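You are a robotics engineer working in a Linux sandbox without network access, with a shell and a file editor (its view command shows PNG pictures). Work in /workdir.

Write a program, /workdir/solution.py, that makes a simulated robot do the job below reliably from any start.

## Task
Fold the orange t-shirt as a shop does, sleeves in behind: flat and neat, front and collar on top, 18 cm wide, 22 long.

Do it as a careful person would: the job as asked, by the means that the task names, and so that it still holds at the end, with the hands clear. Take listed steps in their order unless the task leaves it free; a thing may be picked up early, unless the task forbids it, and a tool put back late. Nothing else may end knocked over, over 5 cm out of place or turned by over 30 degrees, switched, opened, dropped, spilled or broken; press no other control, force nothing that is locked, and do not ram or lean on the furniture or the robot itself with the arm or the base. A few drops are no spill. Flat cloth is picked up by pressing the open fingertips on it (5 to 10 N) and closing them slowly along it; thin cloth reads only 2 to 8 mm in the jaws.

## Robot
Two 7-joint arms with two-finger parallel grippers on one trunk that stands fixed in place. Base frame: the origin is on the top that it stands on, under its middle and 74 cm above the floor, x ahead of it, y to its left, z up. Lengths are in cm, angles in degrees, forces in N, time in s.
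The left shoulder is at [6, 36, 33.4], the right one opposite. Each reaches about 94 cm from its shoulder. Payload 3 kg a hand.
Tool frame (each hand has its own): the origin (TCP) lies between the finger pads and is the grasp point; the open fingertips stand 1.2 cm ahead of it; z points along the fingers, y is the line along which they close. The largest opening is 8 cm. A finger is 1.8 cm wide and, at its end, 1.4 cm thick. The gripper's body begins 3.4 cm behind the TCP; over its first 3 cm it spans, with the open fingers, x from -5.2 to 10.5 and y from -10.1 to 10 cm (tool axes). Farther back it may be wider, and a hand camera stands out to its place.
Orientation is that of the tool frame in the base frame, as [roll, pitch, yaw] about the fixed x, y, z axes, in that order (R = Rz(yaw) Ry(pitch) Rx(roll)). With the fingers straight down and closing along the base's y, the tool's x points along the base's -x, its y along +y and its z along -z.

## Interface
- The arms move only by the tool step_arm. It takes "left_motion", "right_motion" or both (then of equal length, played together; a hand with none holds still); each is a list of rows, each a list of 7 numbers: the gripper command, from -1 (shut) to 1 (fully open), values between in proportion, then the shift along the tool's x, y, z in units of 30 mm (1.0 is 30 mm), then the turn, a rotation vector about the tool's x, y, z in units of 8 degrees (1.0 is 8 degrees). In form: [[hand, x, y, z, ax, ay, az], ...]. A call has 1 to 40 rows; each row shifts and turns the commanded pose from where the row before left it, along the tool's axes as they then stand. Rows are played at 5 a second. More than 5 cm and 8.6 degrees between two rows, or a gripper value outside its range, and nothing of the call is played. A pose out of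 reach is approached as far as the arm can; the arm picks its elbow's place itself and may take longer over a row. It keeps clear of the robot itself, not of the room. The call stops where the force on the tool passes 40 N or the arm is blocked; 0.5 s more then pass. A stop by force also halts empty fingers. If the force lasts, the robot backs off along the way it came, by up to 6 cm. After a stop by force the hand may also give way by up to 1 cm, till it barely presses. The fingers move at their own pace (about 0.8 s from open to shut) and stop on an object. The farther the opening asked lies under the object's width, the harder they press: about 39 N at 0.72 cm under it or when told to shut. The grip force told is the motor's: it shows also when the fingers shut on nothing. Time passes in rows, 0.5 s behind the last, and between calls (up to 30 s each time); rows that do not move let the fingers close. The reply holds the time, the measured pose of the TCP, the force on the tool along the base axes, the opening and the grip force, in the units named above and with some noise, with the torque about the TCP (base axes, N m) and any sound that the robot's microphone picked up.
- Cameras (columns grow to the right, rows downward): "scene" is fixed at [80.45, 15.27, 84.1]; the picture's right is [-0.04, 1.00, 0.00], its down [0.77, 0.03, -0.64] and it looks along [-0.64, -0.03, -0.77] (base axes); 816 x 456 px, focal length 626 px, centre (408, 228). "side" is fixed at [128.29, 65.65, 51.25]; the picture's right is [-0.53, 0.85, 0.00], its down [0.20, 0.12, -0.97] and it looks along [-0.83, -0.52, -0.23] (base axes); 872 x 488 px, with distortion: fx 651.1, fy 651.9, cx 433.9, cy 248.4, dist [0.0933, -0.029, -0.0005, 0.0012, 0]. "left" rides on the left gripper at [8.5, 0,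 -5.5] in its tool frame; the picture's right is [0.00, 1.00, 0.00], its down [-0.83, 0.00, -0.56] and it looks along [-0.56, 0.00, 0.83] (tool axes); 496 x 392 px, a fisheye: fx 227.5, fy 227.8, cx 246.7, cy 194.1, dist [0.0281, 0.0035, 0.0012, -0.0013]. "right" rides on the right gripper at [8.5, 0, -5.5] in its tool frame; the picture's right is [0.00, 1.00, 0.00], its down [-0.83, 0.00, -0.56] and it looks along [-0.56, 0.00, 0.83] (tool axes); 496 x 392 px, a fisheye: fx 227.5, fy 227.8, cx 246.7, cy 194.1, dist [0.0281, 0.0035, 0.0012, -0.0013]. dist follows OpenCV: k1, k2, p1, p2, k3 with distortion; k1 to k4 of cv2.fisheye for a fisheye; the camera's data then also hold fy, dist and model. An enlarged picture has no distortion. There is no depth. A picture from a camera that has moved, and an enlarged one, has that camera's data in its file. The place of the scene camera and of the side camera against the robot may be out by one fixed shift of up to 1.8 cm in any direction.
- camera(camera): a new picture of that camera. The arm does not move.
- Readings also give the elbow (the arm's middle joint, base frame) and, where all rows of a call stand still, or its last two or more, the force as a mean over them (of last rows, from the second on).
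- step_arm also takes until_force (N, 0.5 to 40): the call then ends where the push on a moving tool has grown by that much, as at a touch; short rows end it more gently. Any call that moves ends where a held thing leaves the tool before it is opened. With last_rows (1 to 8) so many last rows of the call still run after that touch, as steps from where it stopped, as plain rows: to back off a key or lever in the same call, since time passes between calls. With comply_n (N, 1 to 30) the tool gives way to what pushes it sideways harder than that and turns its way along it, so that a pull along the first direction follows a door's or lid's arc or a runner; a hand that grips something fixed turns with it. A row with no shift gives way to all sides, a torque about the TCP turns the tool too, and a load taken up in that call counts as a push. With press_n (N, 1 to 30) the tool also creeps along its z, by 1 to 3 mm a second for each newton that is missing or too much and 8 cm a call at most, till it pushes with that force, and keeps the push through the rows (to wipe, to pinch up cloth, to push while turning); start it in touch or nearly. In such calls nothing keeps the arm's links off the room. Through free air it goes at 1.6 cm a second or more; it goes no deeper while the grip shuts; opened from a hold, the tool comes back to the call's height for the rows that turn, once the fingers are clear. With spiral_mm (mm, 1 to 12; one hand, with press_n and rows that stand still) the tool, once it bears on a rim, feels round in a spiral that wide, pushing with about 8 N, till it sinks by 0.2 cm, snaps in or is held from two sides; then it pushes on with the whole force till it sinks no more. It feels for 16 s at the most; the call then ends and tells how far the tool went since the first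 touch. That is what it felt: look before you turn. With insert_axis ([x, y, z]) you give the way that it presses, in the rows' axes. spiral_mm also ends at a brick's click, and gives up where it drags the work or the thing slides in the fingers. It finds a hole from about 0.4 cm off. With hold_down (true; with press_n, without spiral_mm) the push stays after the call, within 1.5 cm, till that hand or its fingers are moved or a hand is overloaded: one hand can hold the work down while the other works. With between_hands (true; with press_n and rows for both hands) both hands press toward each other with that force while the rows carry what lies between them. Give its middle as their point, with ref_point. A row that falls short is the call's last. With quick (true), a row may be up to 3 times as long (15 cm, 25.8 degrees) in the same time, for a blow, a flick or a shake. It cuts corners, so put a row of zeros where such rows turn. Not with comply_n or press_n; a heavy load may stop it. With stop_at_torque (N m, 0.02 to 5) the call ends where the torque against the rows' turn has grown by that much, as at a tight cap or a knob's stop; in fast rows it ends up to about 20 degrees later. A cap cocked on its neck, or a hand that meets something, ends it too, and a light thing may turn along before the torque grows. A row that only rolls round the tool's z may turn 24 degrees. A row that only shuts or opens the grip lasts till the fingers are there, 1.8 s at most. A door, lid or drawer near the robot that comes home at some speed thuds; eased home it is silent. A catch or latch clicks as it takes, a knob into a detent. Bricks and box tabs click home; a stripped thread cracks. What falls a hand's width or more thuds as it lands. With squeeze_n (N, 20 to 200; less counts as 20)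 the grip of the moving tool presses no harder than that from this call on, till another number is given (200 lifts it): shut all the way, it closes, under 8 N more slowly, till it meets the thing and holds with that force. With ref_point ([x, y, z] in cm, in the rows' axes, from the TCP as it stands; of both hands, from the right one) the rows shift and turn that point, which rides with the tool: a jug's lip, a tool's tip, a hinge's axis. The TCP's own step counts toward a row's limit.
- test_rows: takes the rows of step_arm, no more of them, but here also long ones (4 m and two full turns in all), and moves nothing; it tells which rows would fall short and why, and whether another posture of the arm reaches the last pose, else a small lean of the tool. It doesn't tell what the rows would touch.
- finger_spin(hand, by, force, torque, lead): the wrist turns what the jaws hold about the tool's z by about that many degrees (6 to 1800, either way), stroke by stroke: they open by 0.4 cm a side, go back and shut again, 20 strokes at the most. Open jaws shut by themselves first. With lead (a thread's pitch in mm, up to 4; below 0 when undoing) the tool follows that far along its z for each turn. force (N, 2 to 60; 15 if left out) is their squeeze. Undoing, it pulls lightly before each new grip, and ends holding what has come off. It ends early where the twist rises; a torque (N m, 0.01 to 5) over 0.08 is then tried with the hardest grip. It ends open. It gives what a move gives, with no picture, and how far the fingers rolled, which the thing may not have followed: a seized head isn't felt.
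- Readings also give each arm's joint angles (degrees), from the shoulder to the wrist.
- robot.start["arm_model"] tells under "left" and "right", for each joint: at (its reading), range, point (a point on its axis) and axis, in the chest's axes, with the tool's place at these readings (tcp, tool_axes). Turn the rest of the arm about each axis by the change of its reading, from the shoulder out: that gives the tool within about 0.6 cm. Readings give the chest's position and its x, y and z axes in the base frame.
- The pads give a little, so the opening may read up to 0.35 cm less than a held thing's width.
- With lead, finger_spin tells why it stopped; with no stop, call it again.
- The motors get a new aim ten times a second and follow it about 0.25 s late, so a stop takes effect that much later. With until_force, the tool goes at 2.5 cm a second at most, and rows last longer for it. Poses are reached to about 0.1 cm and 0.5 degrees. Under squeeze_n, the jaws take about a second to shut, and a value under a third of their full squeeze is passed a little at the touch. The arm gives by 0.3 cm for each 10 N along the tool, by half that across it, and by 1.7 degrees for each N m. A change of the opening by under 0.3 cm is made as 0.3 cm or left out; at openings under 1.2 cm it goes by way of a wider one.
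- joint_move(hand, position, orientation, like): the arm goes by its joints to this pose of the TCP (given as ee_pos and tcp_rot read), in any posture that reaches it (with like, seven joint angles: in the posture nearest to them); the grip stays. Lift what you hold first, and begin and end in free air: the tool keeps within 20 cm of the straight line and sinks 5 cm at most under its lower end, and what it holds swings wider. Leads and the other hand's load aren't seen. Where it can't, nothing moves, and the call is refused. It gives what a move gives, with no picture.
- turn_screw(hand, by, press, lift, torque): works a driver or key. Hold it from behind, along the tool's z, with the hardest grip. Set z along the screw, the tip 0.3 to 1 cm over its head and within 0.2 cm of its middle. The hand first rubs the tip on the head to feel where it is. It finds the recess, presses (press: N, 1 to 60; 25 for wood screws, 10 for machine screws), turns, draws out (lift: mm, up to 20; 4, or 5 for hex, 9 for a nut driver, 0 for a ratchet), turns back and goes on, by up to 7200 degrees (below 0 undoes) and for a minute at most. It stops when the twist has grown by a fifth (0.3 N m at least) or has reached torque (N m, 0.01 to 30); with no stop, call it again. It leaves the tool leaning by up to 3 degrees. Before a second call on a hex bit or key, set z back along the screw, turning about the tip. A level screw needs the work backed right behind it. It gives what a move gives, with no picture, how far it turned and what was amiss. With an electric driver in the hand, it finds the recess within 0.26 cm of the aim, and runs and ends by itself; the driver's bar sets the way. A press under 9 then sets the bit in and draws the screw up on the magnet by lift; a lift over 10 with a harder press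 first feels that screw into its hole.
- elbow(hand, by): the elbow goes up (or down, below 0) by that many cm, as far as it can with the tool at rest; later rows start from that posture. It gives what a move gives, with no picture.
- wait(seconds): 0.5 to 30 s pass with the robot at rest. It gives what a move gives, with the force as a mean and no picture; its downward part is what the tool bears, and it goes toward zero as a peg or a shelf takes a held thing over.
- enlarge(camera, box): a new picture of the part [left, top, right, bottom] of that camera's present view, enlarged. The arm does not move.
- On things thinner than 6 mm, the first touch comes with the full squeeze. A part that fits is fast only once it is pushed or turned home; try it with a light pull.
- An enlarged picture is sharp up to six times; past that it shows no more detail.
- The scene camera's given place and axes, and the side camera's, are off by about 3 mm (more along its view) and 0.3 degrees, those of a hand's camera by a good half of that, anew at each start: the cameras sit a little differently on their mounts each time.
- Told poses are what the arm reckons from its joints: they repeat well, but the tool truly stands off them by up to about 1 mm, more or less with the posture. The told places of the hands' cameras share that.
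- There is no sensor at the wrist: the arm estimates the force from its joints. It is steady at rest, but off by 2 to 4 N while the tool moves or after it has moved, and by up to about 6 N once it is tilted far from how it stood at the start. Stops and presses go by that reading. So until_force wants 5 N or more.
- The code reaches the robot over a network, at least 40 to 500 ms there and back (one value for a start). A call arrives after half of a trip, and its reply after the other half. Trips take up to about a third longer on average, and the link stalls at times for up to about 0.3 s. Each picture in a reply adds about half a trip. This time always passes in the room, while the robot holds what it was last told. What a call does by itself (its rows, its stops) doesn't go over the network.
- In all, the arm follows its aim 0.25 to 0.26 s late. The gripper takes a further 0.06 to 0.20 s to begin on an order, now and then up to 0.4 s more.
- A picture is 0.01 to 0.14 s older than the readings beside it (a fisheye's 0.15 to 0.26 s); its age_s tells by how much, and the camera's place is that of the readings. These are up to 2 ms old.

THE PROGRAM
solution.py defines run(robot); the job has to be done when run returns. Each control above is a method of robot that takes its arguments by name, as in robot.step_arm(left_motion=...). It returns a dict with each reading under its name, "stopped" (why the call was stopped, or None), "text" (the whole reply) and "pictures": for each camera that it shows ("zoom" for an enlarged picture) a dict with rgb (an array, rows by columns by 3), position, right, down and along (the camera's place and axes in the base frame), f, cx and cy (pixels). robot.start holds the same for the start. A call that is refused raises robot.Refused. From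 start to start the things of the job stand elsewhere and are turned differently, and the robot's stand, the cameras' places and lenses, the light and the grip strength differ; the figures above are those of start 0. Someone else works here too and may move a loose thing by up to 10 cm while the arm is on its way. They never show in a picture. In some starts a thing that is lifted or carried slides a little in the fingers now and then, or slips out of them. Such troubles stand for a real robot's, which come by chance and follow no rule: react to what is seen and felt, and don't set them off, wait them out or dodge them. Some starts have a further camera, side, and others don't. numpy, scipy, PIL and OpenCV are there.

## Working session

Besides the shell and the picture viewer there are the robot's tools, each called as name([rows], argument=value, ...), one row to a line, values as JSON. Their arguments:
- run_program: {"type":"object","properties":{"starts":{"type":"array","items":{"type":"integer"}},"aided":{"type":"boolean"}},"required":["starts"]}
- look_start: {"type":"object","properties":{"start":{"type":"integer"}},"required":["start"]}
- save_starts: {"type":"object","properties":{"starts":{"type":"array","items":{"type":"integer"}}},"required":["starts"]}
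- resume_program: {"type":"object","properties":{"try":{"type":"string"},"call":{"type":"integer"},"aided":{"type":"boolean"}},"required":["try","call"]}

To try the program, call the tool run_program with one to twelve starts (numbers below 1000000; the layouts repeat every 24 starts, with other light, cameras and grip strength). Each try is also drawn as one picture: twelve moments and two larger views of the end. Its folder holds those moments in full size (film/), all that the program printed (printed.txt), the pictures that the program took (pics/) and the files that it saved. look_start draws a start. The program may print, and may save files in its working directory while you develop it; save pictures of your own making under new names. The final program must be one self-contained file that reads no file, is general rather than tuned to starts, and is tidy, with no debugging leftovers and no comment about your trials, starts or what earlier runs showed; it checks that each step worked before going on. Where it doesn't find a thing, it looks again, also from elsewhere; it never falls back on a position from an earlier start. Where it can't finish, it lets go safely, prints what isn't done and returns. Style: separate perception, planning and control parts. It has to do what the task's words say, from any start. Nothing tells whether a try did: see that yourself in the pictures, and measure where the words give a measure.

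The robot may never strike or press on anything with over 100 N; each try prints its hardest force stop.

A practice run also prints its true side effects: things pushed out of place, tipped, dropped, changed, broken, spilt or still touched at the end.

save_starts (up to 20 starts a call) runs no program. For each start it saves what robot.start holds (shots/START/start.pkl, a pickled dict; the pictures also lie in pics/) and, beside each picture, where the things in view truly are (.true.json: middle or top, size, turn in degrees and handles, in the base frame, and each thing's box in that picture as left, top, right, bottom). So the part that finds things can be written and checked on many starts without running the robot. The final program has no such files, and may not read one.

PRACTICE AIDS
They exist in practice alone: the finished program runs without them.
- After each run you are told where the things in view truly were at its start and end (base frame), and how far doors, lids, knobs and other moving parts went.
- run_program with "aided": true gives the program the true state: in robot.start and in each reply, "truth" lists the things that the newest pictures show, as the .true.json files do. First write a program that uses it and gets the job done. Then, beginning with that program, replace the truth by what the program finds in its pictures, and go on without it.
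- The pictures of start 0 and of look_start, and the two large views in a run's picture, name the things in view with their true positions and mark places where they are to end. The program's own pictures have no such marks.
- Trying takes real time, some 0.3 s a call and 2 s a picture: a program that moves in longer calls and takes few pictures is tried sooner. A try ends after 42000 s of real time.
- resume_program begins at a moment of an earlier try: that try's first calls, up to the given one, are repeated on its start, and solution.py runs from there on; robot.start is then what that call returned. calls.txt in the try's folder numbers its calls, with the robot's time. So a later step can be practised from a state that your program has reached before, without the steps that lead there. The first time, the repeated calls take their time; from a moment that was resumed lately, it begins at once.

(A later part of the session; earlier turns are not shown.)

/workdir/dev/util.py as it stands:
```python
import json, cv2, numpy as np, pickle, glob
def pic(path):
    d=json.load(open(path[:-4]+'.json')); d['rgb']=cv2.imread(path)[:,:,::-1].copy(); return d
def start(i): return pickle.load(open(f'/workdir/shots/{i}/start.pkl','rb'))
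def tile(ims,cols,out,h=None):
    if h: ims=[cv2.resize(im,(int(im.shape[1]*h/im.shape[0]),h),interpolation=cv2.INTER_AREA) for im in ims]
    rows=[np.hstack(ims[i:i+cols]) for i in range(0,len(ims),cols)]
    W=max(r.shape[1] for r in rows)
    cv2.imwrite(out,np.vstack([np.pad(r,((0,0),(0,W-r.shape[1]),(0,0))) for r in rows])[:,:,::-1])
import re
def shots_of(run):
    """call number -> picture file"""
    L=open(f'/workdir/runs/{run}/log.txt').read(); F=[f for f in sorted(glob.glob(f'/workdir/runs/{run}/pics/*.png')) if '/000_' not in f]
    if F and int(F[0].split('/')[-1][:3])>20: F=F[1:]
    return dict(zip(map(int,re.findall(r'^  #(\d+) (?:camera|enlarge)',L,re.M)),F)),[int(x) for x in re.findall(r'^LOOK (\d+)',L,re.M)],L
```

run_program(starts=[240,242,243,245,248,251,253,254,256,259,261,262])

```text
start 240: the program ran to its end; ended at 1553 s after 701 calls; force stops 0; side effects: none; picture: runs/030_start240/film.png
truly, at the start (base frame, cm): orange t-shirt middle [18.6, -0.2, 2.8], its own corners (two of the hem, then the upper outer ends) [[20.6, 6.0, 0.2], [11.8, 3.4, 0.2], [9.0, 0.4, 0.1], [27.0, 3.9, 0.1]], the middle of its top edge [16.3, -10.1, 0.2], 21% lying open
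truly, at the end (base frame, cm): orange t-shirt middle [28.6, 10.0, 1.5], its own corners (two of the hem, then the upper outer ends) [[22.7, 10.4, 0.1], [31.3, 11.4, 0.1], [24.6, 15.0, 3.0], [34.5, 11.9, 2.0]], the middle of its top edge [26.9, 20.3, 0.2], 25% lying open
step 2 failed: there is no cloth between the fingers
Starting over: the shirt is 22.6 cm wide, 20.9 cm long and 2.9 cm thick, and not neat.
Starting over: the shirt is 21.7 cm wide, 21.0 cm long and 3.5 cm thick, and not neat.
step 27 failed: the shirt seems to have been moved
step 29 failed: there is no cloth between the fingers
The shirt is folded, front on top, 19.4 cm wide, 21.2 cm long and 2.8 cm thick.

start 242: the program ran to its end; ended at 486 s after 250 calls; force stops 0; side effects: none; picture: runs/030_start242/film.png
truly, at the start (base frame, cm): orange t-shirt middle [21.1, -0.8, 2.8], its own corners (two of the hem, then the upper outer ends) [[18.9, -6.9, 0.2], [27.8, -4.7, 0.2], [30.7, -1.9, 0.1], [12.6, -4.6, 0.1]], the middle of its top edge [23.9, 9.0, 0.2], 21% lying open; small screen middle [33.5, -61.0, 11.3], turned -90.0 degrees
truly, at the end (base frame, cm): orange t-shirt middle [34.0, 8.2, 1.5], its own corners (two of the hem, then the upper outer ends) [[31.6, 9.5, 0.1], [37.5, 9.8, 0.1], [30.2, 11.8, 2.2], [37.8, 14.4, 2.0]], the middle of its top edge [34.5, 17.5, 0.2], 24% lying open
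Starting over: with its sides folded the shirt is 17.9 cm wide, 40.0 cm long and 2.0 cm thick, and not tidy.
The shirt is folded, front on top, 19.5 cm wide, 21.3 cm long and 2.8 cm thick.

start 243: the program ran to its end; ended at 603 s after 281 calls; force stops 1, the hardest at 54 N; side effects: none; picture: runs/030_start243/film.png
truly, at the start (base frame, cm): orange t-shirt middle [18.3, 10.7, 2.8], its own corners (two of the hem, then the upper outer ends) [[18.1, 17.2, 0.2], [10.6, 11.8, 0.2], [9.0, 8.1, 0.1], [24.8, 17.4, 0.1]], the middle of its top edge [19.4, 0.5, 0.2], 20% lying open
truly, at the end (base frame, cm): orange t-shirt middle [32.7, 9.1, 1.4], its own corners (two of the hem, then the upper outer ends) [[30.9, 11.4, 0.1], [35.9, 8.5, 0.1], [27.2, 11.8, 2.4], [37.9, 13.4, 2.2]], the middle of its top edge [33.7, 19.1, 0.2], 25% lying open
step 4 failed: there is no cloth between the fingers
Starting over: the shirt is 19.3 cm wide, 19.9 cm long and 4.2 cm thick, and not neat.
step 8 failed: there is no cloth between the fingers
The shirt is folded, front on top, 19.3 cm wide, 21.6 cm long and 2.6 cm thick.

start 245: the program ran to its end; ended at 632 s after 316 calls; force stops 0; side effects: none; picture: runs/030_start245/film.png
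truly, at the start (base frame, cm): orange t-shirt middle [19.9, 5.1, 2.8], its own corners (two of the hem, then the upper outer ends) [[23.4, 10.7, 0.2], [14.2, 10.4, 0.2], [10.7, 8.3, 0.1], [29.0, 7.0, 0.1]], the middle of its top edge [15.1, -3.8, 0.2], 20% lying open
truly, at the end (base frame, cm): orange t-shirt middle [33.9, -9.2, 1.5], its own corners (two of the hem, then the upper outer ends) [[39.3, -11.6, 0.4], [34.2, -9.1, 0.1], [39.3, -11.9, 2.0], [30.4, -11.7, 2.3]], the middle of its top edge [31.5, -19.3, 0.2], 24% lying open
step 1 failed: there is no cloth between the fingers
step 8 failed: the shirt seems to have been moved
Starting over: the shirt is 20.0 cm wide, 22.0 cm long and 3.1 cm thick, and not neat.
The shirt is folded, front on top, 19.6 cm wide, 21.4 cm long and 3.0 cm thick.

start 248: the program ran to its end; ended at 250 s after 128 calls; force stops 0; side effects: none; picture: runs/030_start248/film.png
truly, at the start (base frame, cm): orange t-shirt middle [20.1, 8.9, 2.8], its own corners (two of the hem, then the upper outer ends) [[24.0, 14.2, 0.2], [14.8, 14.5, 0.2], [11.2, 12.6, 0.1], [29.4, 10.2, 0.1]], the middle of its top edge [14.8, 0.2, 0.2], 20% lying open
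truly, at the end (base frame, cm): orange t-shirt middle [33.0, 9.3, 1.4], its own corners (two of the hem, then the upper outer ends) [[31.2, 11.5, 0.1], [37.9, 9.8, 0.1], [29.6, 12.4, 2.2], [38.6, 12.2, 1.7]], the middle of its top edge [32.2, 19.6, 0.2], 24% lying open
The shirt is folded, front on top, 18.1 cm wide, 21.8 cm long and 2.4 cm thick.

start 251: the program ran to its end; ended at 1290 s after 603 calls; force stops 0; side effects: none; picture: runs/030_start251/film.png
truly, at the start (base frame, cm): orange t-shirt middle [25.6, 4.4, 2.8], its own corners (two of the hem, then the upper outer ends) [[24.8, -2.1, 0.2], [32.9, 2.1, 0.2], [35.1, 5.5, 0.1], [18.1, -1.3, 0.1]], the middle of its top edge [26.0, 14.5, 0.2], 21% lying open
truly, at the end (base frame, cm): orange t-shirt middle [34.8, -7.3, 1.4], its own corners (two of the hem, then the upper outer ends) [[45.2, -11.7, 0.8], [30.8, -15.6, 0.3], [40.1, -10.1, 2.3], [30.5, -10.9, 2.5]], the middle of its top edge [31.2, -17.3, 1.4], 26% lying open
step 1 failed: there is no cloth between the fingers
step 4 failed: the shirt seems to have been moved
Starting over: the shirt is 22.0 cm wide, 21.0 cm long and 3.8 cm thick, and not neat.
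Starting over: the shirt is 20.5 cm wide, 22.4 cm long and 2.3 cm thick, and not neat.
Starting over: the shirt is 17.3 cm wide, 21.5 cm long and 4.3 cm thick, and not neat.
The shirt is not folded as asked: it is 19.8 cm wide, 22.1 cm long and 2.9 cm thick, and not neat.

start 253: the program ran to its end; ended at 303 s after 140 calls; force stops 0; side effects: none; picture: runs/030_start253/film.png
truly, at the start (base frame, cm): orange t-shirt middle [26.0, 10.3, 2.8], its own corners (two of the hem, then the upper outer ends) [[28.4, 16.4, 0.2], [19.4, 14.4, 0.2], [16.4, 11.7, 0.1], [34.6, 13.9, 0.1]], the middle of its top edge [23.0, 0.6, 0.2], 20% lying open
truly, at the end (base frame, cm): orange t-shirt middle [32.4, -7.8, 1.4], its own corners (two of the hem, then the upper outer ends) [[38.7, -17.8, 0.5], [28.1, -16.7, 1.2], [37.8, -11.7, 2.3], [26.4, -11.3, 1.9]], the middle of its top edge [30.7, -17.7, 0.2], 24% lying open
The shirt is folded, front on top, 18.1 cm wide, 22.2 cm long and 2.3 cm thick.

start 254: the program ran to its end; ended at 1728 s after 746 calls; force stops 1, the hardest at 62 N; side effects: none; picture: runs/030_start254/film.png
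truly, at the start (base frame, cm): orange t-shirt middle [18.5, 7.0, 2.8], its own corners (two of the hem, then the upper outer ends) [[20.0, 13.4, 0.2], [11.4, 10.1, 0.2], [8.8, 7.0, 0.1], [26.5, 11.7, 0.1]], the middle of its top edge [16.9, -3.0, 0.2], 21% lying open
truly, at the end (base frame, cm): orange t-shirt middle [32.0, -8.3, 1.3], its own corners (two of the hem, then the upper outer ends) [[44.1, -13.4, 0.8], [20.0, -12.7, 0.5], [36.6, -12.9, 1.0], [28.5, -13.0, 1.6]], the middle of its top edge [32.3, -18.4, 0.2], 30% lying open
Starting over: the shirt is 18.8 cm wide, 22.0 cm long and 4.9 cm thick, and not neat.
step 14 failed: there is no cloth between the fingers
Starting over: with its sides folded the shirt is 17.1 cm wide, 43.0 cm long and 2.5 cm thick, and not tidy.
Starting over: the shirt is 20.9 cm wide, 21.9 cm long and 2.9 cm thick, and not neat.
Starting over: a crease of the shirt is out of reach.
The shirt is not folded as asked: it is 23.4 cm wide, 23.9 cm long and 2.1 cm thick, and not neat.

start 256: the program ran to its end; ended at 966 s after 472 calls; force stops 1, the hardest at 50 N; side effects: none; picture: runs/030_start256/film.png
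truly, at the start (base frame, cm): orange t-shirt middle [17.4, 7.7, 2.8], its own corners (two of the hem, then the upper outer ends) [[18.4, 14.2, 0.2], [10.1, 10.3, 0.2], [7.8, 6.9, 0.1], [25.0, 13.1, 0.1]], the middle of its top edge [16.6, -2.4, 0.2], 20% lying open
truly, at the end (base frame, cm): orange t-shirt middle [32.5, -8.4, 1.4], its own corners (two of the hem, then the upper outer ends) [[34.1, -8.9, 0.1], [29.8, -9.7, 0.1], [36.9, -11.8, 1.9], [26.0, -10.4, 2.2]], the middle of its top edge [33.1, -18.7, 0.2], 24% lying open
Starting over: the shirt is 20.3 cm wide, 21.4 cm long and 2.4 cm thick, and not neat.
Starting over: a crease of the shirt is out of reach.
The shirt is folded, front on top, 19.2 cm wide, 21.5 cm long and 2.5 cm thick.

start 259: the program ran to its end; ended at 862 s after 385 calls; force stops 0; side effects: none; picture: runs/030_start259/film.png
truly, at the start (base frame, cm): orange t-shirt middle [26.2, 4.5, 2.8], its own corners (two of the hem, then the upper outer ends) [[30.3, 9.6, 0.2], [21.2, 10.4, 0.2], [17.5, 8.8, 0.1], [35.5, 5.3, 0.1]], the middle of its top edge [20.3, -3.8, 0.2], 21% lying open
truly, at the end (base frame, cm): orange t-shirt middle [33.1, -10.4, 1.4], its own corners (two of the hem, then the upper outer ends) [[37.4, -9.8, 0.2], [33.4, -13.3, 0.1], [37.7, -16.0, 1.5], [28.8, -13.1, 2.2]], the middle of its top edge [32.4, -20.9, 0.2], 25% lying open
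Starting over: the shirt is 19.7 cm wide, 21.7 cm long and 3.2 cm thick, and not neat.
step 8 failed: the shirt seems to have been moved
step 9 failed: the shirt seems to have been moved
The shirt is folded, front on top, 19.4 cm wide, 20.7 cm long and 3.4 cm thick.

start 261: the program ran to its end; ended at 753 s after 350 calls; force stops 0; side effects: none; picture: runs/030_start261/film.png
truly, at the start (base frame, cm): orange t-shirt middle [17.5, 6.7, 2.8], its own corners (two of the hem, then the upper outer ends) [[16.6, 13.2, 0.2], [9.7, 7.0, 0.2], [8.5, 3.1, 0.1], [23.2, 14.0, 0.1]], the middle of its top edge [19.7, -3.3, 0.2], 20% lying open
truly, at the end (base frame, cm): orange t-shirt middle [32.4, 8.6, 1.5], its own corners (two of the hem, then the upper outer ends) [[30.6, 10.3, 0.1], [34.9, 10.9, 0.1], [27.5, 12.9, 2.7], [36.8, 11.5, 2.7]], the middle of its top edge [32.3, 18.8, 0.2], 26% lying open
Starting over: the shirt is 20.7 cm wide, 20.5 cm long and 3.4 cm thick, and not neat.
Starting over: the shirt is 18.8 cm wide, 21.4 cm long and 4.3 cm thick, and not neat.
The shirt is folded, front on top, 19.2 cm wide, 21.9 cm long and 2.8 cm thick.

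start 262: the program ran to its end; ended at 1656 s after 805 calls; force stops 1, the hardest at 52 N; side effects: none; picture: runs/030_start262/film.png
truly, at the start (base frame, cm): orange t-shirt middle [23.5, 14.0, 2.8], its own corners (two of the hem, then the upper outer ends) [[20.6, 8.1, 0.2], [29.7, 9.3, 0.2], [32.9, 11.8, 0.1], [14.6, 11.2, 0.1]], the middle of its top edge [27.4, 23.4, 0.2], 21% lying open
truly, at the end (base frame, cm): orange t-shirt middle [35.1, -8.0, 1.5], its own corners (two of the hem, then the upper outer ends) [[45.1, -14.1, 1.0], [27.5, -14.9, 0.6], [39.6, -11.6, 1.6], [32.0, -11.5, 2.0]], the middle of its top edge [36.6, -17.3, 0.2], 25% lying open; small screen middle [32.6, -44.6, 11.3], turned -91.0 degrees
Starting over: the shirt is 20.5 cm wide, 22.5 cm long and 2.7 cm thick, and not neat.
step 5 failed: an arm fell short of its goal
step 10 failed: there is no cloth between the fingers
step 13 failed: there is no cloth between the fingers
Starting over: the shirt is 20.2 cm wide, 20.0 cm long and 3.7 cm thick, and not neat.
Starting over: the shirt is 20.9 cm wide, 21.3 cm long and 3.0 cm thick, and not neat.
step 38 failed: stopped in row 6 (right hand): the force on the tool passed its limit at 52 N (the readings are from after the stop); the commanded pose is now the measured one
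The shirt is folded, front on top, 18.7 cm wide, 23.2 cm long and 2.7 cm thick.
```

```bash
cd /workdir
sed -n 1,14p runs/030_start248/calls.txt | cut -c1-200; ls runs/030_start248/pics | grep png | tr '\n' ' '; cat runs/030_start248/pics/005_zoom.json | head -c 600; ls -la --time-style=full-iso runs/030_start2*/printed.txt | cut -c30-
```

```text
1 3.9 s step_arm
2 4.2 s camera
3 4.5 s camera
4 4.9 s enlarge
5 5.2 s enlarge
6 5.6 s enlarge
7 6.0 s enlarge
8 19.2 s step_arm
9 19.4 s camera
10 19.8 s camera
11 21.9 s step_arm
12 28.0 s step_arm
13 31.6 s step_arm
14 35.2 s step_arm
000_left.png 000_right.png 000_scene.png 000_side.png 002_left.png 003_right.png 004_zoom.png 005_zoom.png 007_zoom.png 008_zoom.png 011_left.png 012_right.png 030_left.png 031_right.png 032_zoom.png 033_zoom.png 034_zoom.png 035_zoom.png 039_left.png 040_right.png 056_left.png 057_right.png 060_left.png 061_right.png 073_left.png 074_right.png 077_left.png 078_right.png 088_left.png 089_right.png 091_right.png 100_left.png 101_right.png 103_left.png 111_left.png 112_right.png 115_right.png 123_left.png 124_right.png 127_right.png 134_left.png 135_right.png 137_right.png 143_left.png 145_right.png 147_right.png 152_left.png 153_right.png {"position": [32.92, 23.47, 41.57], "right": [1.0, -0.0009, 0.0038], "down": [-0.0028, -0.827, 0.5623], "along": [0.0026, -0.5623, -0.827], "f": 941.6, "cx": 442.7, "cy": 442.4, "age_s": 0.235}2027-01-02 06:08:58.366443451 +0000 runs/030_start240/printed.txt
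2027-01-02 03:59:42.094116304 +0000 runs/030_start242/printed.txt
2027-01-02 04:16:34.014158985 +0000 runs/030_start243/printed.txt
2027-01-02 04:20:00.726167704 +0000 runs/030_start245/printed.txt
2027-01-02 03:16:14.630006326 +0000 runs/030_start248/printed.txt
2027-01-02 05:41:44.614374542 +0000 runs/030_start251/printed.txt
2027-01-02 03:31:06.046043924 +0000 runs/030_start253/printed.txt
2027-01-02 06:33:32.082505610 +0000 runs/030_start254/printed.txt
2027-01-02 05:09:03.626291831 +0000 runs/030_start256/printed.txt
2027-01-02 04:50:20.382244454 +0000 runs/030_start259/printed.txt
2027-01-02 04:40:40.730220005 +0000 runs/030_start261/printed.txt
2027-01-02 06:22:14.030477010 +0000 runs/030_start262/printed.txt
```

```bash
cd /workdir; ls; ls src; wc -l src/*; cat build.sh; ls -d runs/* 2>/dev/null | tail -30
```

```text
__pycache__
bak
build.sh
dev
pics
runs
shots
solution.py
src
start0
tmp
a_base.py
b_view.py
c_scene.py
d_shirt.py
e_arm.py
f_motion.py
g_strokes.py
h_steps.py
i_control.py
j_job.py
   79 src/a_base.py
   50 src/b_view.py
  235 src/c_scene.py
  140 src/d_shirt.py
   54 src/e_arm.py
  161 src/f_motion.py
  124 src/g_strokes.py
  207 src/h_steps.py
  335 src/i_control.py
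  201 src/j_job.py
 1586 total
#!/bin/sh
# build.sh [extra dev files]: joins src (and the dev files) into solution.py
cd /workdir; cat src/*.py "$@" > solution.py; python3 -m py_compile solution.py && wc -l solution.py
runs/027_start177
runs/027_start179
runs/027_start181
runs/027_start184
runs/027_start187
runs/027_start190
runs/029_start192
runs/029_start193
runs/029_start196
runs/029_start199
runs/029_start202
runs/029_start204
runs/029_start206
runs/029_start207
runs/029_start209
runs/029_start210
runs/029_start212
runs/029_start216
runs/030_start240
runs/030_start242
runs/030_start243
runs/030_start245
runs/030_start248
runs/030_start251
runs/030_start253
runs/030_start254
runs/030_start256
runs/030_start259
runs/030_start261
runs/030_start262
```

```bash
cd /workdir; cat dev/load.py
```

```text
import sys, glob, time, os
os.environ.setdefault('OMP_NUM_THREADS','1'); os.environ.setdefault('OPENBLAS_NUM_THREADS','1')
sys.path.insert(0,'/workdir/dev')
from util import *
for _f in sorted(glob.glob('/workdir/src/*.py')): exec(compile(open(_f).read(),_f,'exec'))
np.set_printoptions(precision=1,suppress=True,linewidth=170)
exec(open('/workdir/dev/full_view.py').read())
FullView=View
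```

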